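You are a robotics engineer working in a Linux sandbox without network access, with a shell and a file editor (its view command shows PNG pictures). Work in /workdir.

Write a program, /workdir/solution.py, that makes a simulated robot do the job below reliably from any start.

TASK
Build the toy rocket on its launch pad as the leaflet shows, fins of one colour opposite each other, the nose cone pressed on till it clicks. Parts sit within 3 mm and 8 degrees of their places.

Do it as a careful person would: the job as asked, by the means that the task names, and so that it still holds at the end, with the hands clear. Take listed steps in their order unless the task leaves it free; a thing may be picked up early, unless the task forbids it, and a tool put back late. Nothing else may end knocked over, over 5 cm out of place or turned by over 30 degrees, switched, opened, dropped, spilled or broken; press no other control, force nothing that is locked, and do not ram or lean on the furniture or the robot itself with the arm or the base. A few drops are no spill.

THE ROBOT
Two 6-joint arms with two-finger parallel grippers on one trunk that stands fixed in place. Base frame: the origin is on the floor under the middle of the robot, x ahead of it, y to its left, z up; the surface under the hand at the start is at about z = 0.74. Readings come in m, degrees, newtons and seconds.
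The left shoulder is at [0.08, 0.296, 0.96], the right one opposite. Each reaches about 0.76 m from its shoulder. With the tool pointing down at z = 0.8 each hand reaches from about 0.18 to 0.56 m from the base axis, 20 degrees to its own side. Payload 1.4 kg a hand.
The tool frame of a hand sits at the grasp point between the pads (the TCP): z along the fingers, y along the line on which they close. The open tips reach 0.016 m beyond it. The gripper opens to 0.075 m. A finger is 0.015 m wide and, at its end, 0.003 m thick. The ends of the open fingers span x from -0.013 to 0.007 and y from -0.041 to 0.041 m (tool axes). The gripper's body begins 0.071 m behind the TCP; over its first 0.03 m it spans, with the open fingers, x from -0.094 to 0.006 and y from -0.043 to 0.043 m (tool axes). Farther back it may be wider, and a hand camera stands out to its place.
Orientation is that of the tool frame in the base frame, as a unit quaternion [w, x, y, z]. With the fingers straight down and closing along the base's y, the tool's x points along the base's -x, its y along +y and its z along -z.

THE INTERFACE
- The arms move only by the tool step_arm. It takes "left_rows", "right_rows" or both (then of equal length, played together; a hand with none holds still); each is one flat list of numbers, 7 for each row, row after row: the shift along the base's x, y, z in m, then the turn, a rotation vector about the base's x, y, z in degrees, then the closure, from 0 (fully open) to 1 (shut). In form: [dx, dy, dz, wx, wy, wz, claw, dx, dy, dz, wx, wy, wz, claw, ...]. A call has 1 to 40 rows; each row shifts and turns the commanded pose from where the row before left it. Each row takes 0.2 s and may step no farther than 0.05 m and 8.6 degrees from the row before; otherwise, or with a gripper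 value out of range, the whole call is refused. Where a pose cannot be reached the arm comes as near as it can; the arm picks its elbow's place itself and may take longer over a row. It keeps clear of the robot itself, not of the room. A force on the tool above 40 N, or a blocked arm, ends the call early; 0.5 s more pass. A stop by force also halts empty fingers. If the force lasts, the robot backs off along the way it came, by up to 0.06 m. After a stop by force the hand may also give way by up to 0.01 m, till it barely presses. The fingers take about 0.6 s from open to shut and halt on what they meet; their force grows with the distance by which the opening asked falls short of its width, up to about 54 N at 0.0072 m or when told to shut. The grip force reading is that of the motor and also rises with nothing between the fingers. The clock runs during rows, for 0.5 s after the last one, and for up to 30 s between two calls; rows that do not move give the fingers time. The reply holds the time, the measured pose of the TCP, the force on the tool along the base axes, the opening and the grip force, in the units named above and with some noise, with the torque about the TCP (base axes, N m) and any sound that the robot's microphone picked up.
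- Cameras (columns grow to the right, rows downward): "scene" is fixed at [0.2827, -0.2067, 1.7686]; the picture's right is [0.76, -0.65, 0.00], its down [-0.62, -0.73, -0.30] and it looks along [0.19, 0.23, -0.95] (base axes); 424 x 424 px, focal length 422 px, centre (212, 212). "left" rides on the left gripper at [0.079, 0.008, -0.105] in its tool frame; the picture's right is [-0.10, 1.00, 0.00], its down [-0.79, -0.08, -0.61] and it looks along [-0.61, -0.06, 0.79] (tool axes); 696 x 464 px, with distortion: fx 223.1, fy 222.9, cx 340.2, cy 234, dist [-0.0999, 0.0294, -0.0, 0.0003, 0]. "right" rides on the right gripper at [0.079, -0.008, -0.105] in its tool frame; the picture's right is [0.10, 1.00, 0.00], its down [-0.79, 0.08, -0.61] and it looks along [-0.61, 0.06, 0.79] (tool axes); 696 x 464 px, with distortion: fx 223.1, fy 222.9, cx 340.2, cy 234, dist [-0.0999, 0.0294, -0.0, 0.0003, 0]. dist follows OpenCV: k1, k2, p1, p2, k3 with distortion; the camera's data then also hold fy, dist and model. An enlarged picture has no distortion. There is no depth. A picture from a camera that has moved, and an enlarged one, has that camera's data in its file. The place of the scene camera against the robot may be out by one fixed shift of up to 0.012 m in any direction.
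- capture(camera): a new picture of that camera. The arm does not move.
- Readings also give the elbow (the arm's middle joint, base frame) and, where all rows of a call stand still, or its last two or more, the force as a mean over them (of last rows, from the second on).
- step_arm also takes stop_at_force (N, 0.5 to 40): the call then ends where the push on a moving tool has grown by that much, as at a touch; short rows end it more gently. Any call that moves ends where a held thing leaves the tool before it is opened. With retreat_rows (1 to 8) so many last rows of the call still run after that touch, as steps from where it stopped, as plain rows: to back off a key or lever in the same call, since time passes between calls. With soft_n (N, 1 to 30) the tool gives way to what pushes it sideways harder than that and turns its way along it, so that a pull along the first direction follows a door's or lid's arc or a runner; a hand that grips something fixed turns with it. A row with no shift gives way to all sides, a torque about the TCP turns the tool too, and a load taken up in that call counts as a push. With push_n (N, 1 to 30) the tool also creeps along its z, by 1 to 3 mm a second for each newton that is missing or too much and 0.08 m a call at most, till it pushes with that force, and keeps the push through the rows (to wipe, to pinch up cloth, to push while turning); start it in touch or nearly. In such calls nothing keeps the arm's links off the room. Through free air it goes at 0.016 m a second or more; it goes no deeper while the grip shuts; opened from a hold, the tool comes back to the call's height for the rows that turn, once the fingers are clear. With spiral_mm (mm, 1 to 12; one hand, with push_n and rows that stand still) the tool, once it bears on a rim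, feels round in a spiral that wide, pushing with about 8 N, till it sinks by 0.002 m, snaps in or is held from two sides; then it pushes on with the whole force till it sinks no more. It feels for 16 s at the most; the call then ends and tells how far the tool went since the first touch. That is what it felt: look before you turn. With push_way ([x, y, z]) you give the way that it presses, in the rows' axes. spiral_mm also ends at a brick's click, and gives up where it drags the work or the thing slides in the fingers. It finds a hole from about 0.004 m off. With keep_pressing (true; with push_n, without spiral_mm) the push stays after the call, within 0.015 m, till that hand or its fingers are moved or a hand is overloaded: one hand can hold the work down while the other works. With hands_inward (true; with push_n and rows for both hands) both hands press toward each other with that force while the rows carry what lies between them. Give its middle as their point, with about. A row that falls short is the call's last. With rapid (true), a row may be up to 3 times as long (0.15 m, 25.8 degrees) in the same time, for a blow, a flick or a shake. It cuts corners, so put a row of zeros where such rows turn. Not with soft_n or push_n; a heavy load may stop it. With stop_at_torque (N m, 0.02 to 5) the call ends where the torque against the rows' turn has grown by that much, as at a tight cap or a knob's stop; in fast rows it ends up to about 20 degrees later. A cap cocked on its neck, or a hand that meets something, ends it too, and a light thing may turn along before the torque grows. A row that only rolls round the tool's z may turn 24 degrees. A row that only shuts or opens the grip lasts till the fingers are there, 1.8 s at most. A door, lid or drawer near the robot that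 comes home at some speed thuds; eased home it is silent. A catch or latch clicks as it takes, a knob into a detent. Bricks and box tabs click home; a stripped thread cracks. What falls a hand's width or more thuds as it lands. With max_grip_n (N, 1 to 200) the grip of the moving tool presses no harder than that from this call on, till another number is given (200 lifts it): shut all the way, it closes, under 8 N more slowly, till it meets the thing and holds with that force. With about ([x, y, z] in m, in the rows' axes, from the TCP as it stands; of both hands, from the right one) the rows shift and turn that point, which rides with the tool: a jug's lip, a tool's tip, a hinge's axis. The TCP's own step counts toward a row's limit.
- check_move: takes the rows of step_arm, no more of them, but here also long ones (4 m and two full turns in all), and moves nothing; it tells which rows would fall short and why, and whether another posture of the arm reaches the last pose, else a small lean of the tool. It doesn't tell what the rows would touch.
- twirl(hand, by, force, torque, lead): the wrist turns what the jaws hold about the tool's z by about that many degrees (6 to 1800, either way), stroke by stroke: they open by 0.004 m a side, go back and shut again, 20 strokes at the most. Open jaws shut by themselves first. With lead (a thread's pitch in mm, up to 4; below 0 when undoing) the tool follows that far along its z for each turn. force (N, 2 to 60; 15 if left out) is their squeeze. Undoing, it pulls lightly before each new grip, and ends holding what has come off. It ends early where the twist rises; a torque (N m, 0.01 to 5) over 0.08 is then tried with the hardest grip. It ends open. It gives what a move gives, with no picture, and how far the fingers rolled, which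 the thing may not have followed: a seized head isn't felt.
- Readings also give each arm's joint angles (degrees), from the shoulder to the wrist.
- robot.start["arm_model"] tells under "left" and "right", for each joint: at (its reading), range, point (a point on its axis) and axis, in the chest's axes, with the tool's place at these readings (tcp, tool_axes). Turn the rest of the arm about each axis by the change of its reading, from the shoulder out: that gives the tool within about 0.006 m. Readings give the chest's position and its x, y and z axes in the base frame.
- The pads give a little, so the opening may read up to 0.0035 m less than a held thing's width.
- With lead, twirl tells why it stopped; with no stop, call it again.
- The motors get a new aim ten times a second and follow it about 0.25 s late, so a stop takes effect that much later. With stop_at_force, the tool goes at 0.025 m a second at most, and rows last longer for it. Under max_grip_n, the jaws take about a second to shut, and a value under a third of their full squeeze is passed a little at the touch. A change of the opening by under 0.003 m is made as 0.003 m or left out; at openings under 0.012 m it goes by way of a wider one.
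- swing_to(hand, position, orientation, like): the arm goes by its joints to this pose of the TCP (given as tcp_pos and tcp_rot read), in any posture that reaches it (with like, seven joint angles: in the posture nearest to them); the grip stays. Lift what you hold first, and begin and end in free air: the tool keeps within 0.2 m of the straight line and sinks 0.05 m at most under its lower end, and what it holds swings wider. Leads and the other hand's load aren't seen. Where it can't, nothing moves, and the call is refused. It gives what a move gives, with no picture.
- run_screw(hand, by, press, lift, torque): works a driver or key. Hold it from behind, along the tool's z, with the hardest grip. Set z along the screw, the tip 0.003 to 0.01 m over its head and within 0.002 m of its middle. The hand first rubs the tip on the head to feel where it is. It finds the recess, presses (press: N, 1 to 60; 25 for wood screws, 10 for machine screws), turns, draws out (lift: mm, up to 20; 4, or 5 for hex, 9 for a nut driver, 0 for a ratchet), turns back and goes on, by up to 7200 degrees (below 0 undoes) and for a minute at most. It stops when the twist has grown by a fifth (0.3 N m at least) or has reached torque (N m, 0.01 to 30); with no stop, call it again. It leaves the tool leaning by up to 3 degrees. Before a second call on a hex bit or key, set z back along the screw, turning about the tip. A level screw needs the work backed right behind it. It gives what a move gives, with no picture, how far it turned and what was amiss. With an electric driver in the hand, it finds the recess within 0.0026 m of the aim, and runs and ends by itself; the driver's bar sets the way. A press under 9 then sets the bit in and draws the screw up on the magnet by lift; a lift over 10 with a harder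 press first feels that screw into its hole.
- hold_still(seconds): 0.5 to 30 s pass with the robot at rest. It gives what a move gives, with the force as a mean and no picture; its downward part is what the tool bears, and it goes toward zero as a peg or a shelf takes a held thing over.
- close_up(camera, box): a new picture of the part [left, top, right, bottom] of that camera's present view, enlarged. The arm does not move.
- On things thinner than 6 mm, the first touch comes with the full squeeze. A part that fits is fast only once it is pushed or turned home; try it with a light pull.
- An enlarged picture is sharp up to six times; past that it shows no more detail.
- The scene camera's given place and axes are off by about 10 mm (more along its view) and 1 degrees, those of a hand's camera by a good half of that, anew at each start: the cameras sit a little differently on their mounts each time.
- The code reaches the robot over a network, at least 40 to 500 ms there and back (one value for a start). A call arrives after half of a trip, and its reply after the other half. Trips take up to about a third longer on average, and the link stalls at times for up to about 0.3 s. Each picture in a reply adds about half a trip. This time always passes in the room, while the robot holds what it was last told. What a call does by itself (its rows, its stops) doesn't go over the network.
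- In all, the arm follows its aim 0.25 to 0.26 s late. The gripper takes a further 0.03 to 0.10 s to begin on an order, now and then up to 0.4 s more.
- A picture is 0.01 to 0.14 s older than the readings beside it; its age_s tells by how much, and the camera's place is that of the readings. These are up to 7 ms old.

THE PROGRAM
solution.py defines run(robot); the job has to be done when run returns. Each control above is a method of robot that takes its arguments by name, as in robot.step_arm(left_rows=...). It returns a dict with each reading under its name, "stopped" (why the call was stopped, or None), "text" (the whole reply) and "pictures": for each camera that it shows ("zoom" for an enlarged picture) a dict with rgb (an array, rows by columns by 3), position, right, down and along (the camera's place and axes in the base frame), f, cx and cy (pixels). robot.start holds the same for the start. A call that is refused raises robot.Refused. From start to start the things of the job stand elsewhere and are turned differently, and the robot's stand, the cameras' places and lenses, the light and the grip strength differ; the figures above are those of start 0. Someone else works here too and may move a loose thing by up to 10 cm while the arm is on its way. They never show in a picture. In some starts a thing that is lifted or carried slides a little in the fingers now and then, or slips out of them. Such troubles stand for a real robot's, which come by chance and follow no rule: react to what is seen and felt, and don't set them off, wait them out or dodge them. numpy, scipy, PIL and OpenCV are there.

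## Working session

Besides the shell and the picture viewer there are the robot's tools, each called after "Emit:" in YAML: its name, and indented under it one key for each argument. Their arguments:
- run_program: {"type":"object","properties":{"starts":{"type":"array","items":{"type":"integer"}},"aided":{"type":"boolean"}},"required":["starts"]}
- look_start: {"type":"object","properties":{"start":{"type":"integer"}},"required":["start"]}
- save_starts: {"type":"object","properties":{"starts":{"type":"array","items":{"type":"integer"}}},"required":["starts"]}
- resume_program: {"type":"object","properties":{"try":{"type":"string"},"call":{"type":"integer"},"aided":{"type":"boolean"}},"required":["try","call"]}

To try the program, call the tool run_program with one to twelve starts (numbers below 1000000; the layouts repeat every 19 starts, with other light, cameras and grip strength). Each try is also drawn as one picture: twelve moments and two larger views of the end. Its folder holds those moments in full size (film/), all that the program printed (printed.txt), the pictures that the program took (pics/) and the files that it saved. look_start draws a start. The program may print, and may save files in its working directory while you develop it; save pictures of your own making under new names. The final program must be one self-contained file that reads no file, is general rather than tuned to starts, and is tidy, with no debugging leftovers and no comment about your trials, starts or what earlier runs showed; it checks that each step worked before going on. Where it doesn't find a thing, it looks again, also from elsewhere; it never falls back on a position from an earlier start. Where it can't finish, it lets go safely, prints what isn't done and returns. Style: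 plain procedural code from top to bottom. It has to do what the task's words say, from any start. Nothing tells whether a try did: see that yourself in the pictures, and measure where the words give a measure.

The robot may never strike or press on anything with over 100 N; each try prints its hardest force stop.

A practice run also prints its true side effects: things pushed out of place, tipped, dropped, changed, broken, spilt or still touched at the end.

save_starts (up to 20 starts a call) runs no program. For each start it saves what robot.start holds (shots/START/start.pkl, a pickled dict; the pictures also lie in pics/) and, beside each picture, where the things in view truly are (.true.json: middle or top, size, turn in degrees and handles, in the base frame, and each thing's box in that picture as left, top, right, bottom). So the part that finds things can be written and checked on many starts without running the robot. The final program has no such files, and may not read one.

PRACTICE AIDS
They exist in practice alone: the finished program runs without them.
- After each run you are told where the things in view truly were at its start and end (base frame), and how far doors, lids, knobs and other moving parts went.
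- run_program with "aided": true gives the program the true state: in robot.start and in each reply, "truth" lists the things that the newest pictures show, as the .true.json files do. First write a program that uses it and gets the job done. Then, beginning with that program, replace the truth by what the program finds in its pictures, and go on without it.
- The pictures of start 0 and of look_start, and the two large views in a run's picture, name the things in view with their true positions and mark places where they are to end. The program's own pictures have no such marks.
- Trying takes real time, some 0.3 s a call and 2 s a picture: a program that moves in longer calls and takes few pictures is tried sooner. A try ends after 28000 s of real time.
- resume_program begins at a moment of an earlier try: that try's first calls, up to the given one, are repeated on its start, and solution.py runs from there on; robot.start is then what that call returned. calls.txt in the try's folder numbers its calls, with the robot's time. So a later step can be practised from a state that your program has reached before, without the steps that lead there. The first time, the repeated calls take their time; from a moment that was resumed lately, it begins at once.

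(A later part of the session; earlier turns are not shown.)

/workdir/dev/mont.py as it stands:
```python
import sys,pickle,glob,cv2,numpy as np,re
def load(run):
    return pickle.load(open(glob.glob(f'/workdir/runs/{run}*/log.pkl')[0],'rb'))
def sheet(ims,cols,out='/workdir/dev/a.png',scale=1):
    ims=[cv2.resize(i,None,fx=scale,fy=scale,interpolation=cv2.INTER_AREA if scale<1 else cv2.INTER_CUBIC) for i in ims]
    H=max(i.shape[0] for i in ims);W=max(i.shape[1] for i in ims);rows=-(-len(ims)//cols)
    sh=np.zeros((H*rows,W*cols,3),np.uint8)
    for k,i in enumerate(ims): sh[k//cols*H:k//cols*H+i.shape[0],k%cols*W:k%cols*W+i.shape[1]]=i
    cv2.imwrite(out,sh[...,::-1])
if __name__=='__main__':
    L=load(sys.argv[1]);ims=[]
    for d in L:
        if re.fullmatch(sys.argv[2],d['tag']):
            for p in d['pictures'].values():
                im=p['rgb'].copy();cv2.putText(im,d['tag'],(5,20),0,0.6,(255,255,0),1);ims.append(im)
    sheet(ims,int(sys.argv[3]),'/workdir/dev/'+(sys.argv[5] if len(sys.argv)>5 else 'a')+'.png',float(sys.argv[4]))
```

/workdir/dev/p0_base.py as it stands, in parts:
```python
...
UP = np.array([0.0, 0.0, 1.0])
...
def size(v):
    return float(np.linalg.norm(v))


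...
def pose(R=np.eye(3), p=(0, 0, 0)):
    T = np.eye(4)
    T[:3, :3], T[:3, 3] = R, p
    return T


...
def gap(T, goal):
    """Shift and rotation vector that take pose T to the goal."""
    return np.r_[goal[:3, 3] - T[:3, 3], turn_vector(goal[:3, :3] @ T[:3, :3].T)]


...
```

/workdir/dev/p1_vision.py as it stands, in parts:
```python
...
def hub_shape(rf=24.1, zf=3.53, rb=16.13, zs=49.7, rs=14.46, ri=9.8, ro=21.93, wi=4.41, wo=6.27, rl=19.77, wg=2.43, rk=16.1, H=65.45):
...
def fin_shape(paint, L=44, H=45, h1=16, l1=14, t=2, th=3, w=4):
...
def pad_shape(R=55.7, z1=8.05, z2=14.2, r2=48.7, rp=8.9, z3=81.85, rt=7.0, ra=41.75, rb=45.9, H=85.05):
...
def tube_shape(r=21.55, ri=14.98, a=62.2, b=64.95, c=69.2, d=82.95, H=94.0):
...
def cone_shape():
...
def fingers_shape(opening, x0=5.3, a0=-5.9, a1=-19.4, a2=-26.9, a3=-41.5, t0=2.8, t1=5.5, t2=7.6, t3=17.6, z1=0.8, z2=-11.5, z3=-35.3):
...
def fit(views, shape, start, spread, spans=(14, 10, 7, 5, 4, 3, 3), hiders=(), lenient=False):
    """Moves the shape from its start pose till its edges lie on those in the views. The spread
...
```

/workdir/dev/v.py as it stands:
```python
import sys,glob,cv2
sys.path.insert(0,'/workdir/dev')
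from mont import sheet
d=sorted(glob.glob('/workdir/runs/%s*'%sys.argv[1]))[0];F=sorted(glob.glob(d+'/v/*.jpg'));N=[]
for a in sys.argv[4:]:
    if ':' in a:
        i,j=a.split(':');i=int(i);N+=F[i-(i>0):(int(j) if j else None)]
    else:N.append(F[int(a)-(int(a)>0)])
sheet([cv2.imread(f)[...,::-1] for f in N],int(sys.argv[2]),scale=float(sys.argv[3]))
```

View /workdir/dev/a.png

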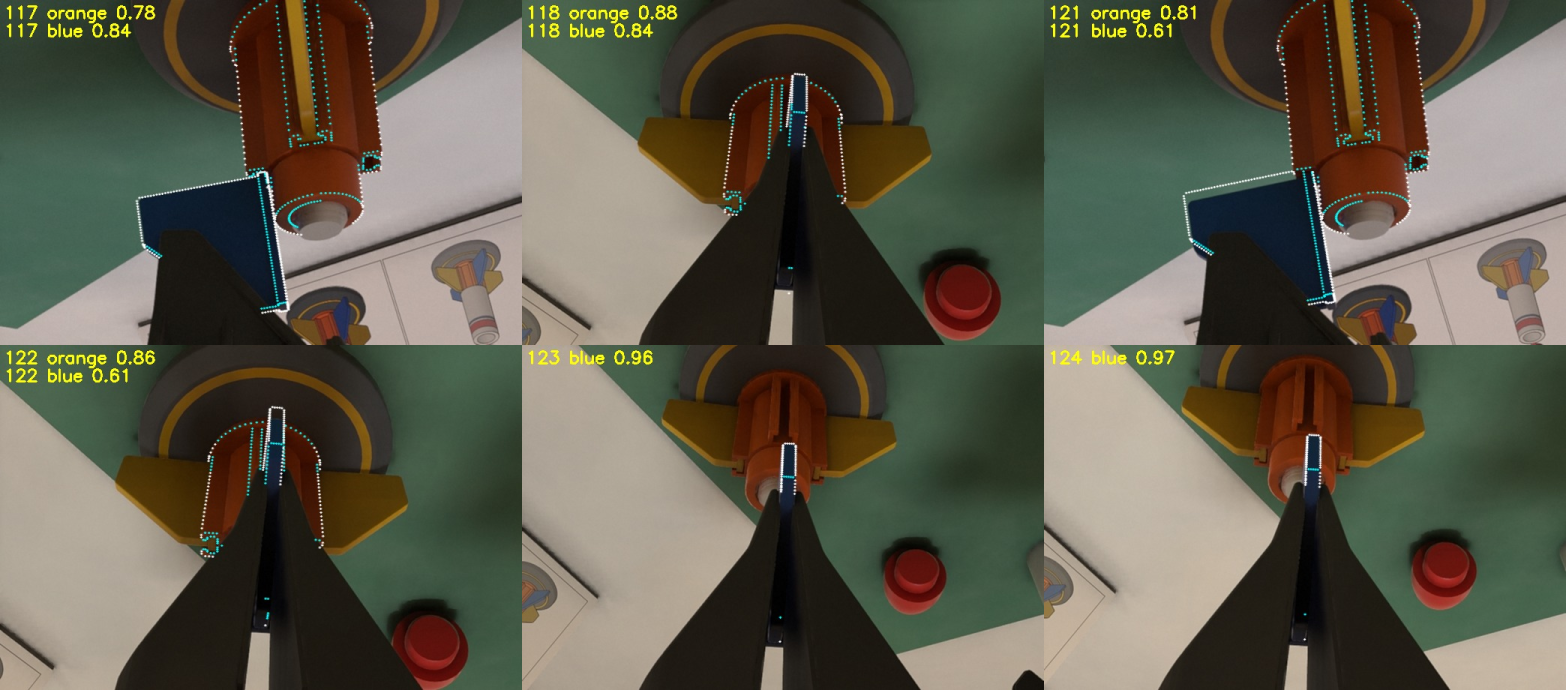

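```bash
cd /workdir/dev; python3 v.py 028_start130 2 1.2 119 120 121 122; cat p1_vision.py
```

```text
from p0_base import *


# ---------------------------------------------------------------- shapes of the parts (mm)
# A shape is a set of convex solids and of points along its edges. An edge point holds its place,
# its direction, the paint that borders it and the side on which that paint lies.

def new_shape(paint, folds, rests, wobble=0.6, **more):
    """folds: how many turns about its axis look alike (0: all); rests: the slants it can rest at;
    decoys: the moves by which a fit is apt to be wrong."""
    yaws = [np.arange(0, 360 / folds if folds else 1, 22.5) if abs(slant[2, 2]) > 0.9 else np.arange(0, 360, 15) for slant in rests]
    return dict(dict(paint=paint, sign=paint, folds=folds, round=folds == 0, rests=list(zip(rests, yaws)), wobble=wobble,
                     stands=True, decoys=[], solids=[], corners=[], limbs=[], edges=[], cargo=[]), **more)


def add_solid(shape, corners):
    corners = np.asarray(corners, float) * MM
    hull = ConvexHull(corners)
    shape["solids"].append(np.unique(np.round(hull.equations, 7), axis=0))
    shape["corners"].append(corners[hull.vertices])


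def add_line(shape, a, b, spacing=1.6):
    a, b = np.array(a, float), np.array(b, float)
    count = max(2, round(size(b - a) / spacing + 0.013))
    for s in np.arange(1, count + 1) / (count + 1):
        shape["edges"].append(((a + s * (b - a)) * MM, unit(b - a), shape["paint"], np.zeros(3)))


def add_circle(shape, r, z, paint=None, side=(0, 0), count=64):
    for a in np.arange(count) * 2 * np.pi / count:
        c, s = np.cos(a), np.sin(a)
        shape["edges"].append((np.array([r * c, r * s, z]) * MM, np.array([-s, c, 0]),
                               paint or shape["paint"], np.array([side[0] * c, side[0] * s, side[1]])))


def add_turned(shape, profile, smooth=False):
    """A convex solid of revolution from (radius, height) pairs."""
    a = np.arange(20) * np.pi / 10
    add_solid(shape, np.vstack([np.c_[r * np.cos(a), r * np.sin(a), z + 0 * a] for r, z in profile]))
    if smooth:
        r, z = np.transpose(profile)
        heights = np.arange(z[0], z[-1], 0.05)
        profile = np.c_[PchipInterpolator(z, r)(heights), heights]
    for (r0, z0), (r1, z1) in zip(profile, profile[1:]):
        count = max(1, round((z1 - z0) / 1.6 + 0.013))
        for s in (np.arange(count) + 0.5) / count:
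            shape["limbs"].append([(r0 + s * (r1 - r0)) * MM, (z0 + s * (z1 - z0)) * MM, (r1 - r0) / (z1 - z0)])


def block(xs, ys, zs):
    return np.array([[x, y, z] for x in xs for y in ys for z in zs], float)


def finished(shape):
    shape["points"], shape["ways"], shape["paints"], shape["sides"] = map(np.array, zip(*shape["edges"]))
    shape["limbs"], corners = np.array(shape["limbs"]), np.vstack(shape["corners"])
    shape["middle"] = (corners.min(0) + corners.max(0)) / 2
    shape["reach"] = np.linalg.norm(corners - shape["middle"], axis=1).max()
    shape.setdefault("mark", shape["middle"])
    shape["skin"] = np.vstack([corners[ConvexHull(corners).vertices], shape["points"][::9]])
    return shape


def hub_shape(rf=24.1, zf=3.53, rb=16.13, zs=49.7, rs=14.46, ri=9.8, ro=21.93, wi=4.41, wo=6.27, rl=19.77, wg=2.43, rk=16.1, H=65.45):
    shape = new_shape("orange", 4, [ry(0), ry(90) @ rz(45), ry(90), ry(180)], decoys=[pose(rz(a)) for a in (45, 15, -15, 30, -30)])
    for r, lo, hi in ((rf, 0, zf), (rb, zf, zs), (rs, zs, H)):
        add_turned(shape, [(r, lo), (r, hi)])
    for r, z in ((rf - .1, 0.1), (rf - .1, zf - .1), (rs - .1, H - .1), (ri, H)):
        add_circle(shape, r, z)
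    for quarter in range(4):
        R = rz(90 * quarter)
        add_solid(shape, block((12, rk), (-wi, wi), (zf, zs)) @ R.T)
        for s in (-1, 1):
            add_solid(shape, block((13, ro), (s * wi, s * wo), (zf, zs)) @ R.T)
            add_solid(shape, block((rl, ro), (s * wg, s * wo), (zf, zs)) @ R.T)
            rail = [(15, wo), (ro, wo), (ro, wg), (rl, wg), (rl, wi), (rk, wi), (rk, 0)]
            for (x0, y0), (x1, y1) in zip(rail, rail[1:]):
                add_line(shape, R @ [x0, s * y0, zs], R @ [x1, s * y1, zs])
            for x, y in rail[1:3]:
                add_line(shape, R @ [x, s * y, zf], R @ [x, s * y, zs], 2.2)
    return finished(shape)


@lru_cache(maxsize=None)
def fin_shape(paint, L=44, H=45, h1=16, l1=14, t=2, th=3, w=4):
    shape = new_shape(paint, 1, [rx(0), rx(90), rx(-90)], 2, stands=False, fin=True)
    blade = [(th, 0), (L, 0), (L, h1), (l1, H), (th, H)]
    add_solid(shape, [[x, y, z] for x, z in blade + [(1, 0), (1, H)] for y in (-t, t)])
    add_solid(shape, block((0, th), (-w, w), (0, H)))
    for s in (-1, 1):
        for (x0, z0), (x1, z1) in zip(blade, blade[1:]):
            add_line(shape, [x0, s * t, z0], [x1, s * t, z1], 1)
        for x in (0, th):
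            add_line(shape, [x, s * w, 0], [x, s * w, H], 1)
        for z in (0, H):
            add_line(shape, [0, s * w, z], [th, s * w, z], 0.8)
            add_line(shape, [th, s * t, z], [th, s * w, z], 0.8)
    for x, half, z in [(0, w, 0), (0, w, H)] + [(x, t, z) for x, z in blade[1:4]]:
        add_line(shape, [x, -half, z], [x, half, z], 0.8)
    return finished(shape)


def pad_shape(R=55.7, z1=8.05, z2=14.2, r2=48.7, rp=8.9, z3=81.85, rt=7.0, ra=41.75, rb=45.9, H=85.05):
    shape = new_shape("", 0, [rx(0)], 0.4, sign="yellow", mark=UP * z2 * MM)
    add_turned(shape, [(R, 0), (R, z1), (r2, z2)])
    add_turned(shape, [(rp, z2), (rp, z3), (rt, H)])
    for r, z in ((R, 0), (R, z1), (rt, H), (rp, z3)):
        add_circle(shape, r, z, count=int(20 + r))
    add_circle(shape, ra, z2 + 0.2, "yellow", (1, 0), 90)
    add_circle(shape, rb, z2 + 0.2, "yellow", (-1, 0), 90)
    return finished(shape)


def tube_shape(r=21.55, ri=14.98, a=62.2, b=64.95, c=69.2, d=82.95, H=94.0):
    shape = new_shape("", 0, [ry(0), ry(90), ry(180)], sign="red", mark=UP * (c + d) / 2 * MM)
    add_turned(shape, [(r, 0), (r, H)])
    for z in (0, H):
        add_circle(shape, r, z)
        add_circle(shape, ri, z)
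    for paint, lo, hi in (("blue", a, b), ("red", c, d)):
        add_circle(shape, r + 0.1, lo, paint, (0, 1))
        add_circle(shape, r + 0.1, hi, paint, (0, -1))
    shape["bands"] = [("red", c * MM, d * MM)]
    return finished(shape)


def cone_shape():
    shape = new_shape("gloss", 0, [ry(0), ry(103)], 2, sign="red")
    add_turned(shape, [(13, 0), (14.6, 1.5), (14.6, 11.5)])
    add_turned(shape, [(21.35, 11.5), (21.4, 22), (20.6, 32), (18.8, 41.1), (16.25, 49.15), (13.45, 55.3), (10, 60.45), (5.8, 64.1), (1.5, 66.2)], True)
    add_circle(shape, 13, 0)
    add_circle(shape, 21.35, 11.5)
    return finished(shape)


@lru_cache(maxsize=None)
def fingers_shape(opening, x0=5.3, a0=-5.9, a1=-19.4, a2=-26.9, a3=-41.5, t0=2.8, t1=5.5, t2=7.6, t3=17.6, z1=0.8, z2=-11.5, z3=-35.3):
    shape = new_shape("dark", 1, [])
    levels = [(16, a0, t0), (z1, a1, t1), (z2, a2, t2), (z3, a3, t3), (-52, -90, 34)]
    for s in (-1, 1):
        rings = [[(x0, s * w, z), (x0, s * (w + t), z), (x, s * (w + t), z), (x, s * w, z)]
                 for z, x, t in levels for w in [opening / MM / 2]]
        for level, (near, far) in enumerate(zip(rings, rings[1:])):
            add_solid(shape, near + far)
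            for corner in (1, 3) if level < 3 else ():
                add_line(shape, near[corner], far[corner], 0.8 + 0.5 * level)
        add_line(shape, rings[0][0], rings[0][1], 0.25)
        add_line(shape, rings[0][0], rings[0][3], 0.8)
    return finished(shape)


def holder_shape(a=70, b=28, t=4, x0=-11.5, x1=11.5, y0=2.3, y1=7.3, H=14):
    shape = new_shape("tan", 1, [rx(0)], 0.8, mark=UP * t * MM, decoys=[pose(p=[0, y * MM, 0]) for y in (-36, 36)])
    boxes = [((-b, b), (-a, a), (0, t))]
    boxes += [((x0, x1), (y + s * y0, y + s * y1), (t, H)) for y in (-54, -18, 18, 54) for s in (-1, 1)]
    for xs, ys, zs in boxes:
        add_solid(shape, block(xs, ys, zs))
        for z in zs[zs[0] > 0:]:
            for x in xs:
                add_line(shape, [x, ys[0], z], [x, ys[1], z], 2.5)
            for y in ys:
                add_line(shape, [xs[0], y, z], [xs[1], y, z], 2.5)
    return finished(shape)


# ---------------------------------------------------------------- seeing a shape in a picture

PAINTS = {"orange": (6, 10, 25, 31, 0.38, 0.55), "red": (-22, -14, 7, 11, 0.38, 0.55),
          "yellow": (31, 37, 64, 74, 0.42, 0.58), "tan": (15, 21, 35, 41, 0.24, 0.34),
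          "blue": (-175, -160, -115, -95, 0.22, 0.40), "green": (58, 75, 170, 185, 0.10, 0.20),
          "gloss": (-30, -18, 14, 22, 0.22, 0.40)}  # gloss: the cone's red, which mirrors the room at its rim


def paint_share(rgb, paint):
    """From 0 to 1: how surely each pixel shows this paint."""
    if " or " in paint:
        return np.maximum(*(paint_share(rgb, one) for one in paint.split(" or ")))
    hue, sat, val = np.moveaxis(cv2.cvtColor(rgb.astype(np.float32), cv2.COLOR_RGB2HSV), -1, 0)
    if paint == "dark":
        return ramp(val, 100, 55) * ramp(sat, 0.6, 0.45)
    h0, h1, h2, h3, s0, s1 = PAINTS[paint]
    hue = (h1 + h2) / 2 + wrapped(hue - (h1 + h2) / 2)
    return ramp(hue, h0, h1) * ramp(hue, h3, h2) * ramp(sat, s0, s1) * ramp(sat * val, 6, 14)


def project(view, points):
    q = apply(inv(view["T"]), points)
    return q[..., :2] / np.maximum(q[..., 2:], 0.005) * view["f"] + view["c"]


def ray(view, uv):
    return view["T"][:3, :3] @ unit(np.r_[(np.asarray(uv) - view["c"]) / view["f"], 1])


def blocked(solids, eye, points, far=1.0, slack=8e-5):
    """Which of the rays from the eye to the points (or beyond) run into one of the solids."""
    hit = np.zeros(len(points), bool)
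    for planes in solids:
        rate = (points - eye) @ planes[:, :3].T
        at = -(planes[:, :3] @ eye + planes[:, 3] + slack) / np.where(np.abs(rate) < 1e-12, 1e-12, rate)
        hit |= np.where(rate < 0, at, 0).max(1).clip(0) < np.where(rate >= 0, at, far).min(1).clip(None, far)
    return hit


def outline(shape, eye):
    """The shape's edge points, with those of its curved sides as seen from the eye."""
    points, ways, paints, sides = (shape[k] for k in ("points", "ways", "paints", "sides"))
    if len(shape["limbs"]):
        r, z, slope = np.tile(shape["limbs"].T, 2)
        cos = (r + slope * (eye[2] - z)) / max(size(eye[:2]), 1e-6)
        a = heading(eye) * DEG + np.arccos(np.clip(cos, -1, 1)) * np.repeat([-1, 1], len(r) // 2)
        limb = np.c_[r * np.cos(a), r * np.sin(a), z]
        run = np.cumsum(np.linalg.norm(np.diff(limb, axis=0, prepend=0), axis=1)) // 0.0014
        keep = (np.abs(cos) < 1) & (np.diff(run, prepend=0) > 0)
        colour = np.full(len(r), shape["paint"], "U8")
        for paint, lo, hi in shape.get("bands", ()):
            colour[(z > lo) & (z < hi)] = paint
        points = np.vstack([points, limb[keep]])
        ways = np.vstack([ways, unit(np.cross(np.c_[np.cos(a), np.sin(a), -slope], limb - eye))[keep]])
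        paints, sides = np.r_[paints, colour[keep]], np.vstack([sides, 0 * limb[keep]])
    return points, ways, paints, sides


def own_edges(view, shape, T, hiders):
    """The edge points that this view can see, each with the way out of its paint."""
    eye = apply(inv(T), view["T"][:3, 3])
    points, ways, paints, sides = outline(shape, eye)
    out = np.cross(ways, unit(points - eye))
    keep = ~blocked(shape["solids"], eye, points) & (np.linalg.norm(out, axis=1) > 0.2)
    for other, place in hiders:
        keep &= ~blocked(other["solids"], apply(inv(place), view["T"][:3, 3]), apply(inv(place) @ T, points))
    points, ways, paints, sides, out = points[keep], ways[keep], paints[keep], sides[keep], unit(out[keep])
    ahead, behind = (blocked(shape["solids"], eye, points + s * out, 9, 0) for s in (7e-4, -7e-4))
    facing = np.sum(out * sides, axis=1)
    rim = (ahead != behind) & ~sides.any(axis=1)
    out[np.where(rim, ahead, facing > 0)] *= -1
    paints = np.where(rim | (np.abs(facing) > 0.15), paints, "")
    return dict(points=points, out=out, paints=paints, rim=rim)


def seen_edges(view, shape, T, hiders=()):
    """The seen edges of the shape together with those of its cargo (shapes, and their poses on it)."""
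    parts, sets = [(shape, np.eye(4)), *shape["cargo"]], []
    for k, (part, place) in enumerate(parts):
        edges = own_edges(view, part, T @ place, [*hiders, *((other, T @ at) for other, at in parts[:k] + parts[k + 1:])])
        sets.append(dict(edges, points=apply(place, edges["points"]), out=edges["out"] @ place[:3, :3].T))
    return {key: np.concatenate([edges[key] for edges in sets]) for key in sets[0]}


def in_picture(view, edges, T):
    """Pixel places of the edge points, and the pixel directions out of their paint."""
    uv = project(view, apply(T, edges["points"]))
    return uv, unit(project(view, apply(T, edges["points"] + 1e-4 * edges["out"])) - uv)


def find_edges(view, edges, T, span, lenient):
    """Looks across each edge for the real one: its offset in pixels and how sure it is.
    A lenient look also takes edges that lack the right paint."""
    uv, out = in_picture(view, edges, T)
    steps = np.arange(-span - 3, span + 4)
    strips = 0
    for along in (-1.5, 0, 1.5):
        grid = (uv[:, None] + out[:, None] * steps[:, None] + along * out[:, None, ::-1] * [-1, 1]).astype(np.float32)
        strips = strips + cv2.remap(view["rgb"], grid[..., 0], grid[..., 1], cv2.INTER_LINEAR,
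                                    borderMode=cv2.BORDER_REPLICATE) / 3
    slope = np.linalg.norm(strips[:, 2:] - strips[:, :-2], axis=2)[:, 1:-1]
    middle = slope[:, 1:-1]
    contrast = middle / (strips[:, 3:-3].mean(2) + 25)
    sure = (middle >= slope[:, 2:]) * (middle > slope[:, :-2]) * np.sqrt(ramp(contrast, 0.04, 0.3))
    for paint in set(edges["paints"]) - {""}:
        rows = edges["paints"] == paint
        share = paint_share(strips[rows], paint)
        sure[rows] *= ramp(np.maximum(share[:, :-6], share[:, 1:-5]) - share[:, 6:], 0.05, 0.5).clip(0.6 * lenient)
    best = (sure * np.exp(-(steps[3:-3] / (span + 1)) ** 2)).argmax(1)
    rows = np.arange(len(best))
    a, b, c = slope[rows, best], slope[rows, best + 1], slope[rows, best + 2]
    offset = best - span + np.clip(0.5 * (a - c) / np.minimum(a - 2 * b + c, -1e-6), -0.5, 0.5)
    inside = np.all((uv > 3) & (uv < np.array(view["rgb"].shape[1::-1]) - 4), axis=1)
    return offset, sure[rows, best] * inside, out


def fit(views, shape, start, spread, spans=(14, 10, 7, 5, 4, 3, 3), hiders=(), lenient=False):
    """Moves the shape from its start pose till its edges lie on those in the views. The spread
    (metres, degrees) says how far off that pose may be. Gives the pose and the share
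    of the edges that were found."""
    T = start
    trust = np.diag(np.repeat([1 / spread[0], 1 / (spread[1] * DEG)], 3)) ** 2
    for round_, span in enumerate(spans):
        if round_ in (0, len(spans) // 2, len(spans) - 1):
            sets = [seen_edges(view, shape, T, hiders) for view in views]
        centre = apply(T, shape["middle"])
        rates, offsets, weights, counts = [], [], [], []
        for view, edges in zip(views, sets):
            if not len(edges["points"]):
                continue
            offset, sure, out = find_edges(view, edges, T, span, lenient)
            points = apply(T, edges["points"])
            q = apply(inv(view["T"]), points)
            rate = np.c_[out, -np.sum(out * q[:, :2], axis=1) / q[:, 2]] * view["f"] / q[:, 2:] @ view["T"][:3, :3].T
            count = np.where(edges["paints"] != "", 1, np.where(edges["rim"], 0.7, 0.3))
            rates.append(np.c_[rate, np.cross(points - centre, rate)])
            offsets.append(offset)
            weights.append(sure * count ** (3 if span > 7 else 1))
            counts.append(count)
        if not rates:
            return T, 0.0
        J, offset, weight, count = map(np.concatenate, (rates, offsets, weights, counts))
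        pull = np.r_[apply(start, shape["middle"]) - centre, gap(T, start)[3:]]
        x = np.zeros(6)
        for _ in range(5):
            w = weight / (1 + ((offset - J @ x) / (0.35 * span)) ** 2) ** 2 / (0.6 * span) ** 2
            x = np.linalg.solve(J.T @ (J * w[:, None]) + trust, J.T @ (w * offset) + trust @ pull)
        T = shifted(turned(T, turn(x[3:]), centre), x[:3])
    found = np.sum(count * ramp(weight / count, 0.1, 0.5) * ramp(np.abs(offset - J @ x), 2, 1))
    return T, found / max(count.sum(), 40)


def slide_over(view, shape, T, limit, hiders=()):
    """Slides the shape across the view, by up to the limit (m), to where its paints match best."""
    edges = seen_edges(view, shape, T, hiders)
    if not np.any(edges["paints"] != ""):
        return 0.0, T
    eye, centre = view["T"][:3, 3], apply(T, shape["middle"])
    n = int(np.clip(limit * view["f"] / apply(inv(view["T"]), centre)[2] / 4, 2, 70))
    uv, out = in_picture(view, edges, T)
    total = np.zeros((2 * n + 1, 2 * n + 1), np.float32)
    for paint in set(edges["paints"]) - {""}:
        if paint not in view["maps"]:
            small = cv2.resize(paint_share(view["rgb"], paint), None, fx=0.25, fy=0.25, interpolation=cv2.INTER_AREA)
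            view["maps"][paint] = cv2.copyMakeBorder(cv2.GaussianBlur(small, (0, 0), 1), *[200] * 4, cv2.BORDER_CONSTANT)
        share, rows = view["maps"][paint], edges["paints"] == paint
        sides = [np.round((uv[rows] - 1.5) / 4 + s * out[rows]).astype(int) + 200 - n for s in (-1.3, 1.8)]
        for (u0, v0), (u1, v1) in zip(*np.clip(sides, 0, np.array(share.shape[::-1]) - 2 * n - 1)):
            total += (share[v0:v0 + 2 * n + 1, u0:u0 + 2 * n + 1] - share[v1:v1 + 2 * n + 1, u1:u1 + 2 * n + 1]).clip(0)
    v, u = np.mgrid[-n:n + 1, -n:n + 1]
    total *= (1 - 0.25 * (u * u + v * v) / n ** 2) / np.sum(edges["paints"] != "")
    best = total.argmax()
    way = ray(view, project(view, centre) + 4 * np.array([u.flat[best], v.flat[best]]))
    return float(total.flat[best]), shifted(T, eye + way * size(centre - eye) - centre)


def locate(view, shape, guesses, limit, spread, hiders=(), keep=3):
    """The best fit of the shape near any of the guessed poses."""
    eye, slid = view["T"][:3, 3], []
    for T in guesses:
        way = unit(apply(T, shape["middle"]) - eye)
        depths = (0,) if limit < 0.012 else (-0.5 * limit, 0, 0.5 * limit)
        slid.append(sorted((slide_over(view, shape, shifted(T, way * d), limit, hiders) for d in depths),
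                           key=lambda s: -s[0]))
    starts = [T for _, T in sorted((s for group in slid for s in group[:2]), key=lambda s: -s[0])[:keep]]
    return max((fit([view], shape, T, spread, hiders=hiders) for T in starts), key=lambda f: f[1])


def refit(view, shape, T, spread, hiders, spans=(14, 10, 7, 5, 4, 3, 3)):
    """Fits once more. Edges that lack their paint, as in gloss or shadow, count half in the score."""
    T, strict = fit([view], shape, T, spread, spans, hiders)
    T, lenient = fit([view], shape, T, spread, (3, 3), hiders, lenient=True)
    return T, (strict + lenient) / 2
```

View /workdir/dev/a.png

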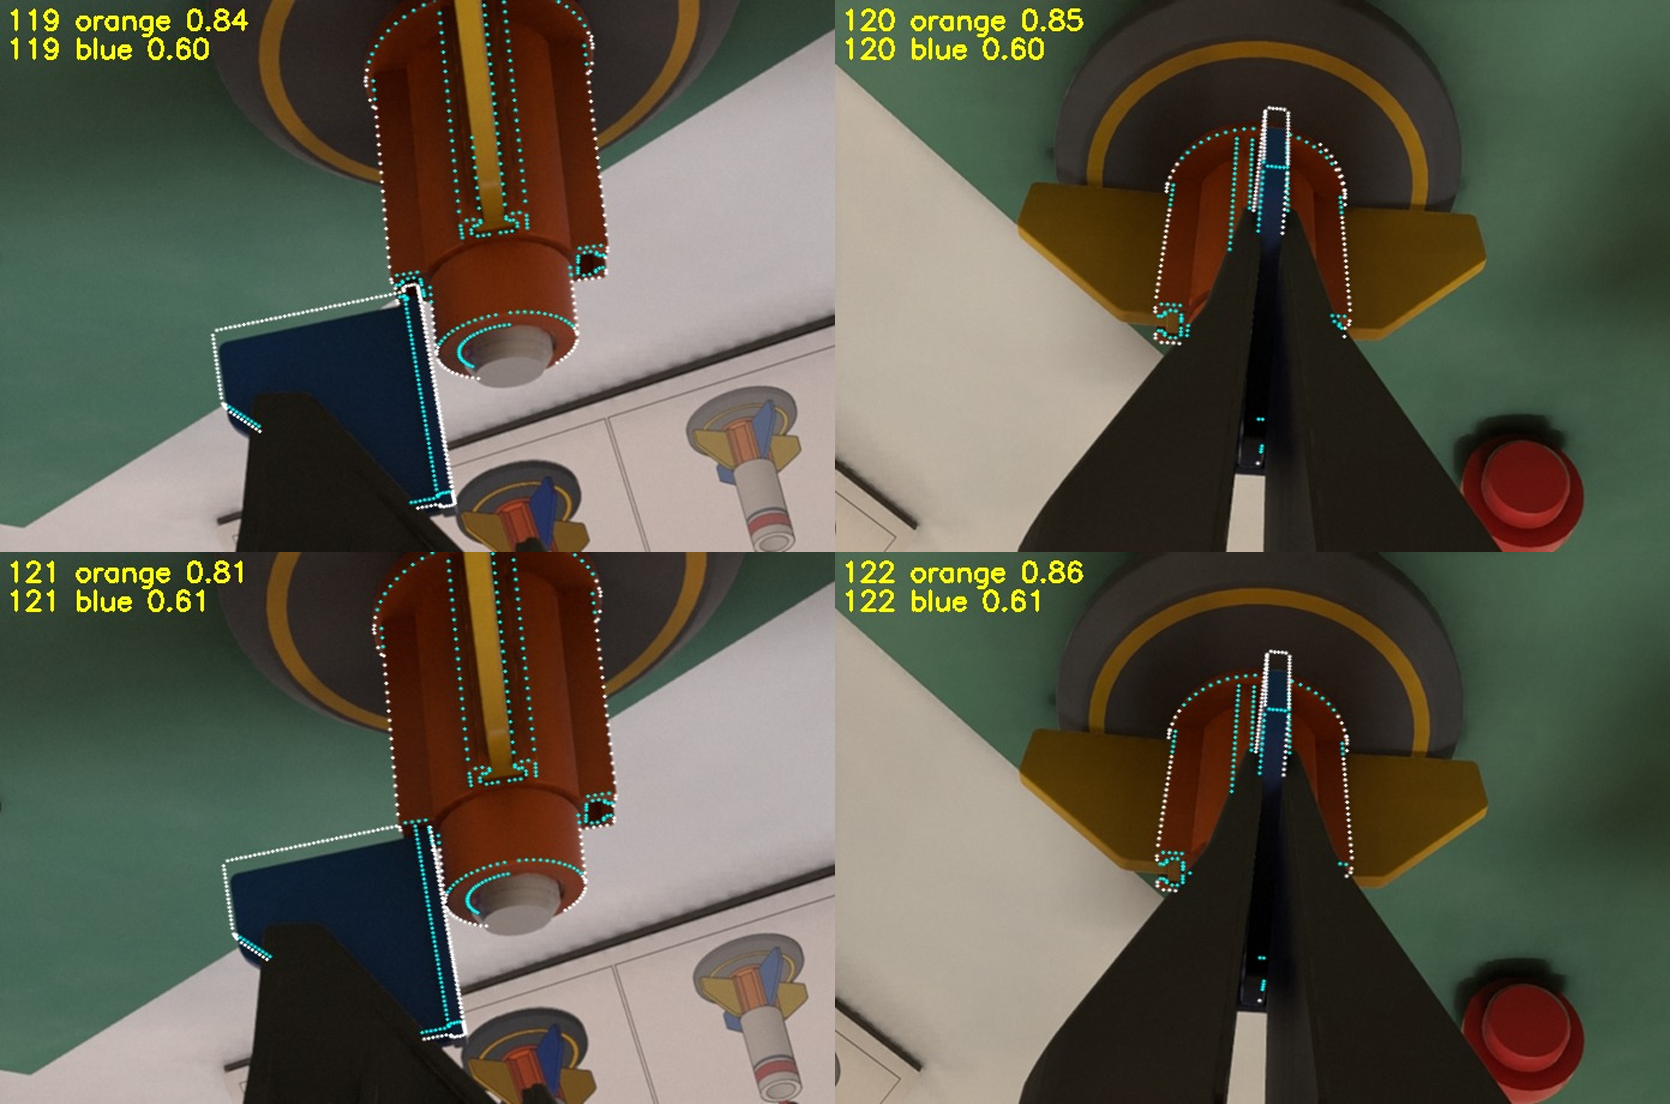

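```bash
cd /workdir; for d in runs/028_*; do echo -n "$d: "; grep "   part " $d/out.txt | awk '{printf "%.2f ", $3}'; echo; done; ls runs/028_start130/pics | head; ls runs/028_start130/pics | wc -l
```

```text
runs/028_start114: 0.86 0.86 0.87 0.87 0.88 0.70 0.82 0.80 0.68 0.84 0.80 0.69 0.86 0.67 0.68 0.86 0.84 0.82 0.84 0.54 0.68 0.78 0.91 0.84 0.88 
runs/028_start115: 0.89 0.86 0.89 0.69 0.87 0.80 0.67 0.83 0.81 0.70 0.83 0.62 0.51 0.63 0.64 0.53 0.67 0.69 0.89 0.88 0.87 
runs/028_start116: 0.90 0.90 0.90 0.91 0.71 0.85 0.85 0.72 0.86 0.79 0.71 0.78 0.80 0.69 0.81 0.79 0.80 0.68 0.51 0.68 0.62 0.89 0.87 0.85 
runs/028_start117: 0.91 0.91 0.90 0.89 0.90 0.72 0.89 0.84 0.69 0.88 0.86 0.72 0.88 0.86 0.86 0.70 0.86 0.83 0.53 0.76 0.70 0.66 0.94 0.92 0.94 
runs/028_start119: 0.86 0.85 0.87 0.67 0.79 0.85 0.74 0.86 0.82 0.64 0.82 0.82 0.62 0.83 0.81 0.41 0.57 0.58 0.62 0.70 0.80 0.81 
runs/028_start120: 0.92 0.93 0.92 0.68 0.86 0.86 0.70 0.85 0.89 0.69 0.86 0.80 0.68 0.87 0.76 0.43 0.66 0.63 0.71 0.90 0.92 0.94 0.93 0.94 
runs/028_start122: 0.88 0.89 0.88 0.55 0.89 0.85 0.56 0.88 0.85 0.62 0.65 0.68 0.68 0.87 0.60 0.86 0.72 0.42 0.66 0.73 0.90 0.95 0.84 
runs/028_start123: 0.90 0.88 0.90 0.72 0.83 0.80 0.71 0.79 0.82 0.76 0.82 0.74 0.66 0.83 0.79 0.40 0.42 0.58 0.70 0.89 0.93 0.88 
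runs/028_start125: 0.88 0.89 0.88 0.88 0.63 0.87 0.85 0.69 0.86 0.75 0.63 0.87 0.85 0.71 0.84 0.77 0.47 0.62 0.60 0.70 0.60 0.85 0.79 0.86 
runs/028_start129: 0.82 0.87 0.88 0.85 0.69 0.81 0.81 0.79 0.71 0.79 0.78 0.52 0.64 0.81 0.81 0.77 0.50 0.59 0.59 0.67 0.51 0.62 0.64 0.80 0.85 0.84 0.82 
runs/028_start130: 0.78 0.79 0.79 0.71 0.82 0.81 0.81 0.82 0.78 0.82 0.76 0.77 0.58 0.81 0.82 0.76 0.60 0.84 0.60 0.61 
runs/028_start131: 0.91 0.90 0.90 0.66 0.90 0.87 0.70 0.86 0.82 0.74 0.88 0.78 0.89 0.87 0.83 0.85 0.76 0.89 0.88 0.64 0.81 0.78 0.65 0.80 0.71 0.50 0.72 0.68 0.83 0.81 0.87 
000_left.json
000_left.png
000_right.json
000_right.png
000_scene.json
000_scene.png
005_zoom.json
005_zoom.png
006_zoom.json
006_zoom.png
274
```

```bash
cd /workdir/dev; cat p0_base.py p5_survey.py; cat b.sh build.py s.sh
```

```text
from functools import lru_cache

import cv2
import numpy as np
from scipy.interpolate import PchipInterpolator
from scipy.spatial import ConvexHull
from scipy.spatial.distance import cdist
from scipy.spatial.transform import Rotation

MM = 0.001
DEG = np.pi / 180
UP = np.array([0.0, 0.0, 1.0])
BOARD = 0.749  # about the height of the project board; the calibration refines it
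GOOD = 0.5  # the share of a shape's edges that a picture must show


# ---------------------------------------------------------------- poses

def unit(v):
    v = np.asarray(v, float)
    return v / np.maximum(np.linalg.norm(v, axis=-1, keepdims=True), 1e-12)


def size(v):
    return float(np.linalg.norm(v))


def turn(vector):
    """Rotation matrix of a rotation vector."""
    return cv2.Rodrigues(np.array(vector, float))[0]


def turn_vector(R):
    return Rotation.from_matrix(R).as_rotvec()


def rx(degrees):
    return turn([degrees * DEG, 0, 0])


def ry(degrees):
    return turn([0, degrees * DEG, 0])


def rz(degrees):
    return turn([0, 0, degrees * DEG])


def turn_onto(a, b):
    """The shortest rotation that takes direction a to direction b."""
    a, b = unit(a), unit(b)
    axis = np.cross(a, b)
    return turn(unit(axis) * np.arctan2(size(axis), a @ b))


def squared_up(M):
    u, _, v = np.linalg.svd(M)
    return u @ v


def pose(R=np.eye(3), p=(0, 0, 0)):
    T = np.eye(4)
    T[:3, :3], T[:3, 3] = R, p
    return T


def inv(T):
    return pose(T[:3, :3].T, -T[:3, :3].T @ T[:3, 3])


def apply(T, points):
    return np.asarray(points, float) @ T[:3, :3].T + T[:3, 3]


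def shifted(T, shift):
    return pose(T[:3, :3], T[:3, 3] + shift)


def turned(T, R, centre):
    return pose(R, centre - R @ centre) @ T


def gap(T, goal):
    """Shift and rotation vector that take pose T to the goal."""
    return np.r_[goal[:3, 3] - T[:3, 3], turn_vector(goal[:3, :3] @ T[:3, :3].T)]


def heading(v):
    return np.arctan2(v[1], v[0]) / DEG


def tilt(T):
    return np.arccos(np.clip(T[2, 2], -1, 1)) / DEG


def wrapped(angle, period=360):
    return (angle + period / 2) % period - period / 2


def ramp(x, lo, hi):
    return np.clip((x - lo) / (hi - lo), 0, 1)
from p4_look import *


# ---------------------------------------------------------------- finding the parts

FINS = ["first yellow fin", "second yellow fin", "first blue fin", "second blue fin"]
HOLDER_PLACES = [pose(rz(180), [0.024, y, 0.004]) for y in (0.054, 0.018, -0.018, -0.054)]


def new_thing(shape, on=None):
    """on: the part that it is mounted on and its pose there; raised: its height over the board."""
    return dict(shape=shape, T=None, sightings=[], on=on, raised=0.0)


def new_room(robot):
    things = dict(pad=new_thing(pad_shape()), hub=new_thing(hub_shape()), holder=new_thing(holder_shape()),
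                  tube=new_thing(tube_shape()), cone=new_thing(cone_shape()))
    things.update({name: new_thing(fin_shape(name.split()[1]), ("holder", place)) for name, place in zip(FINS, HOLDER_PLACES)})
    left, right = new_arm(robot, "left"), new_arm(robot, "right")
    left["other"], right["other"] = right, left
    return dict(arms=[left, right], things=things, floor=BOARD, far=0.62,
                series=[], wide=[], stray=0.07, leeway=400, doubt=0, dice=np.random.default_rng(0))


def lookouts(arm):
    """Poses from which the hand's camera looks over the table."""
    s = side_of(arm)
    places = [(0.27, 0.17, 1.03, -25, 20), (0.27, 0.36, 1.02, 5, 26), (0.33, 0.16, 0.98, -75, 14), (0.36, 0.12, 1.0, -5, 30),
              (0.24, 0.22, 0.96, -30, 0), (0.4, 0.3, 1.02, -60, 35), (0.3, 0.42, 1.0, 40, 20)]
    return [pose(hand_turn(s * yaw, lean), [x, s * y, z]) for x, y, z, yaw, lean in places]


def look_round(room, names, again=((), ())):
    """Searches for the named things from one lookout after another. From its first three,
    each arm also looks at those listed for it, even when they have been found."""
    missing = list(names)
    for numbers in ((0, 1, 2), (3, 4, 5, 6)):
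        for arm, own in zip(room["arms"], again):
            for number in numbers:
                wanted = list(dict.fromkeys(missing + list(own) * (number < 3)))
                if wanted:
                    travel(room, arm, lookouts(arm)[number])
                    if arm["mount_score"] < 0.65 and not arm["holds"]:
                        find_fingers(arm)
                    found = search(room, arm, wanted)
                    missing = [name for name in missing if name not in found]
            go_home(room, arm)
    if missing:
        raise Trouble("can't find the " + " or the ".join(missing))


def survey(room):
    """Finds all parts that are not in the hands. The first time, it also calibrates the arms by them."""
    things = room["things"]
    for arm in sorted(room["arms"], key=lambda arm: -side_of(arm) * tool_pose(arm)[1, 3]):
        go_home(room, arm)
    for thing in things.values():
        thing["sightings"] = []
    names = [name for name, thing in things.items() if not (thing["on"] or is_fin(thing) or holding(room, name))]
    if "board" in room:
        look_round(room, names)
    else:
        look_round(room, names, (names, ["hub", "holder", "pad"]))
        room["stray"], room["leeway"] = 0.02, 20
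        calibrate(room)
        room["board"] = board_outline(room)
        note("board", room["board"].min(0), room["board"].max(0))  # DEV
    room["wide"] = []
    room["far"] = 0.02 + max(room["board"][:, 0].max(), *(apply(t["T"], t["shape"]["skin"])[:, 0].max() for t in loose_things(room)))
    versus(room)  # DEV


def board_outline(room):
    """The corners of the green board."""
    grid = np.stack(np.meshgrid(np.arange(0.1, 0.75, 0.004), np.arange(-0.6, 0.6, 0.004), [room["floor"]]), -1)[:, :, 0]
    votes = 0
    for view in room["wide"]:
        view["T"] = camera_of(view["arm"], view["q"])
        uv = project(view, grid).astype(np.float32)
        votes = votes + cv2.remap(paint_share(view["rgb"], "green").astype(np.float32), uv[..., 0], uv[..., 1], cv2.INTER_LINEAR)
    green = cv2.morphologyEx((votes > 1.2).astype(np.uint8), cv2.MORPH_OPEN, np.ones((5, 5)))
    _, labels, boxes, _ = cv2.connectedComponentsWithStats(green)
    points = grid[labels == 1 + boxes[1:, 4].argmax()][:, :2]
    return cv2.boxPoints(cv2.minAreaRect(points.astype(np.float32)))


def find_fins(room):
    """Looks which fin stands in each place of the holder, and searches the table for the rest."""
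    arm, things, holder = room["arms"][1], room["things"], room["things"]["holder"]
    names, places = [name for name in FINS if name not in rocket_parts(room) and not holding(room, name)], list(HOLDER_PLACES)
    for aside in (45, -40):
        if not names:
            return
        go_home(room, room["arms"][0])
        look_from(room, arm, middle_of(holder) + 0.015 * UP, aside, 10, 0.22)
        view = spot(room, arm, "holder", 0.02)
        for place in list(places):
            hiders = [(holder["shape"], holder["T"])]
            hiders += [(fin_shape("blue"), holder["T"] @ other) for other in HOLDER_PLACES if other is not place]
            fits = [(locate(view, things[name]["shape"], [holder["T"] @ place], 0.006, (0.002, 2), hiders)[1], name) for name in names]
            score, name = max(fits, key=lambda f: f[0], default=(0, None))
            note("fin", name, np.array([f[0] for f in fits]))  # DEV
            if score > 0.45:
                things[name].update(on=("holder", place), sightings=[])
                names, places = [n for n in names if n != name], [p for p in places if p is not place]
        for name in names:
            things[name].update(on=None, T=None, sightings=[])
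        carry_along(room)
    if names:
        go_home(room, arm)
        look_round(room, names)
cd /workdir/dev && python3 build.py p0_base.py p1_vision.py p2_arm.py p3_room.py p4_look.py p5_survey.py "$@" dbg.py && python3 -c "
import sys;sys.path.insert(0,'/workdir');import solution" && rm -rf /workdir/__pycache__
import sys,re
final='--final' in sys.argv
out=[]
for f in [a for a in sys.argv[1:] if not a.startswith('--')]:
    s=open('/workdir/dev/'+f).read()
    s=re.sub(r'^from (p\d_\w+|dbg) import \*\n','',s,flags=re.M)
    if final: s=''.join(l for l in s.splitlines(True) if not l.rstrip().endswith('# DEV'))
    out.append(s.strip('\n')+'\n')
open('/workdir/solution.py','w').write('\n\n'.join(out))
# usage: s.sh RUNPREFIX : summary of each start
for d in /workdir/runs/$1_start*; do echo "== ${d##*/}: $(grep -c CHECKPOINT $d/out.txt) steps, $(grep END $d/out.txt | cut -c1-40), downs $(grep DOWN $d/out.txt | awk '{printf "%s ", $3=="first"||$3=="second"?"f":substr($3,1,1)}')"; grep "TROUBLE\|Error\|out of reach" $d/out.txt | cut -c1-${W:-125} | head -${N:-9}; done
```

```bash
cd /workdir/dev; cat > o12.py <<'E'
import sys,glob,pickle
from p8_job import *
def load(d,v):
    f=glob.glob('%s/pics/%03d_zoom.png'%(d,v['call']))[0]
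    rgb=cv2.imread(f)[...,::-1]
    return dict(rgb=cv2.GaussianBlur(rgb.astype(np.float32),(0,0),.8),maps={},f=v['f'],c=v['c'],T=v['fits'][-1][2])
shapes=[hub_shape(),pad_shape(),tube_shape(),cone_shape(),fin_shape('blue'),fin_shape('yellow')]
def shp(f):return [s for s in shapes if s['sign']==f[0] and abs(s['reach']-f[1])<1e-6][0]
for d in sorted(glob.glob('/workdir/runs/%s*'%sys.argv[1])):
    V=pickle.load(open(d+'/dbg.pkl','rb'))['views']
    for a,b in zip(V,V[1:]):
        if len(a['fits'])==2==len(b['fits']) and a['side']!=b['side'] and np.allclose(a['fits'][1][3],b['fits'][1][3]):
            sh,T,sc=shp(b['fits'][1]),b['fits'][1][3],b['fits'][1][4]
            views=[load(d,a),load(d,b)]
            hid=[(fingers_shape(round(x['width'],3)),x['tool']) for x in (a,b)]+[(shp(b['fits'][0]),b['fits'][0][3])]
            F=[fit(views,sh,T@pose(p=z*UP),(0.003,1),(6,5,4,3,3),hid,lenient=True) for z in (0,-.003,.003)]
            F.append(fit(views,sh,T,(0.003,1),hiders=hid,lenient=True))
            k=int(np.argmax([f[1] for f in F]));g=gap(T,F[k][0])[:3]*1e3
            if F[k][1]>F[0][1]+.03 or size(g)>1: print(d[-8:],b['n'],sh['sign'],'%.2f'%sc,np.round([f[1] for f in F],2),g.round(1))
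E
time python3 o12.py 028
```

```text
Traceback (most recent call last):
  File "/workdir/dev/o12.py", line 14, in <module>
    views=[load(d,a),load(d,b)]
           ~~~~^^^^^
  File "/workdir/dev/o12.py", line 4, in load
    f=glob.glob('%s/pics/%03d_zoom.png'%(d,v['call']))[0]
      ~~~~~~~~~~~~~~~~~~~~~~~~~~~~~~~~~~~~~~~~~~~~~~~~^^^
IndexError: list index out of range

real	0m1.044s
user	0m0.882s
sys	0m0.119s
```

```bash
cd /workdir/runs/028_start130; ls pics | grep png | sed -n '1,14p;120,140p' | tr '\n' ' '; python3 -c "
import pickle
V=pickle.load(open('dbg.pkl','rb'))['views'];print([(v['n'],v['call']) for v in V[:8]+V[-8:]])"; head -12 calls.txt
```

```text
000_left.png 000_right.png 000_scene.png 005_zoom.png 006_zoom.png 007_zoom.png 008_zoom.png 009_zoom.png 011_zoom.png 012_zoom.png 014_zoom.png 017_zoom.png 018_zoom.png 019_zoom.png 369_zoom.png 370_zoom.png 376_zoom.png 377_zoom.png 381_zoom.png 382_zoom.png 388_zoom.png 393_zoom.png 397_zoom.png 401_zoom.png 405_zoom.png 409_zoom.png 414_zoom.png 418_zoom.png 422_zoom.png 426_zoom.png 430_zoom.png 434_zoom.png [(1, 4), (2, 5), (3, 6), (4, 7), (5, 8), (6, 9), (7, 10), (8, 11), (127, 359), (128, 363), (129, 367), (130, 371), (131, 375), (132, 379), (133, 383), (134, 387)]
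1 3.5 s step_arm
2 7.2 s step_arm
3 11.1 s step_arm
4 11.2 s close_up
5 11.5 s close_up
6 11.8 s close_up
7 12.1 s close_up
8 12.5 s close_up
9 15.4 s close_up
10 17.7 s close_up
11 20.1 s close_up
12 25.4 s step_arm
```

```bash
cd /workdir/dev; sed -i "s|f=glob.glob('%s/pics/%03d_zoom.png'%(d,v\['call'\]))\[0\]|f=sorted(glob.glob('%s/pics/*_zoom.png'%d))[v['n']-1]|" o12.py; time python3 o12.py 028
```

```text
start114 88 blue 0.67 [0.86 0.58 0.86 0.86] [ 0.2 -0.   1.4]
start115 94 blue 0.62 [0.62 0.56 0.79 0.66] [0.1 0.  1.8]
start115 103 blue 0.51 [0.68 0.49 0.68 0.61] [0.3 0.2 2.5]
start115 105 blue 0.63 [0.63 0.57 0.81 0.81] [0.2 0.1 3.2]
start115 107 blue 0.64 [0.64 0.58 0.8  0.64] [0.2 0.1 3.5]
start122 87 blue 0.65 [0.75 0.57 0.46 0.75] [ 0.5 -0.9 -0.4]
start122 91 blue 0.68 [0.87 0.63 0.87 0.87] [0.2 0.1 1.2]
start129 93 blue 0.64 [0.64 0.55 0.77 0.77] [0.2 0.1 3. ]
start130 116 blue 0.60 [0.77 0.54 0.78 0.77] [0.  0.1 1.5]
start130 120 blue 0.60 [0.6  0.5  0.78 0.78] [ 0.3 -0.1  2.8]
start130 122 blue 0.61 [0.61 0.52 0.8  0.8 ] [0.2 0.  3. ]
real	1m10.428s
user	1m6.959s
sys	0m1.257s
```

```bash
cd /workdir; for d in runs/028_*; do echo -n "${d##*t}: "; grep "sight .* fin right" $d/out.txt | head -4 | sed 's/.*fin right //; s/  */ /g; s/\[ /[/g' | awk -F'[][]' '{split($4,a," "); printf "[%.2f %.0f %.0f %.0f yaw %.0f] ", $2, a[1],a[2],a[3],a[6]}'; echo; done
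```

```text
114: [0.81 5 0 -1 yaw 0] [0.84 2 0 -2 yaw 0] [0.85 6 0 -3 yaw -0] [0.81 6 0 -3 yaw -0] 
115: [0.93 2 1 0 yaw 0] [0.90 3 1 -2 yaw 0] [0.81 1 2 0 yaw 2] [0.77 3 2 -1 yaw 2] 
116: [0.92 2 0 -1 yaw 0] [0.89 4 1 1 yaw 1] [0.91 1 0 -0 yaw 1] [0.89 3 0 -2 yaw 0] 
117: [0.90 1 0 -0 yaw 1] [0.96 2 0 -0 yaw 0] [0.93 2 0 -1 yaw 0] [0.87 3 1 -2 yaw 0] 
119: [0.93 2 0 -0 yaw 1] [0.92 1 0 0 yaw 1] [0.77 3 1 -1 yaw 1] [0.72 4 1 -2 yaw 0] 
120: [0.77 1 1 -1 yaw 2] [0.94 1 -0 -1 yaw 0] [0.82 2 2 -0 yaw 3] [0.79 -2 2 3 yaw 2] 
122: [0.73 9 1 -4 yaw 2] [0.79 5 0 -2 yaw 0] [0.73 4 1 0 yaw 2] [0.71 6 2 -3 yaw 2] 
123: [0.94 0 0 0 yaw 0] [0.78 1 0 1 yaw 0] [0.77 3 3 -1 yaw 3] [0.80 2 3 0 yaw 3] 
125: [0.88 4 0 -2 yaw 0] [0.92 2 0 -1 yaw 1] [0.82 3 0 -1 yaw 0] [0.81 2 0 -1 yaw 0] 
129: [0.93 -1 0 4 yaw -0] [0.86 -0 1 3 yaw 1] [0.92 5 2 -5 yaw 1] [0.92 3 1 -3 yaw 1] 
130: [0.83 1 0 2 yaw 1] [0.67 -2 0 6 yaw 0] [0.93 8 2 -8 yaw 3] [0.96 2 6 -3 yaw 3] 
131: [0.93 3 -0 -1 yaw -0] [0.81 1 2 -0 yaw 2] [0.82 2 2 -1 yaw 2] [0.80 2 2 -0 yaw 2] 
```

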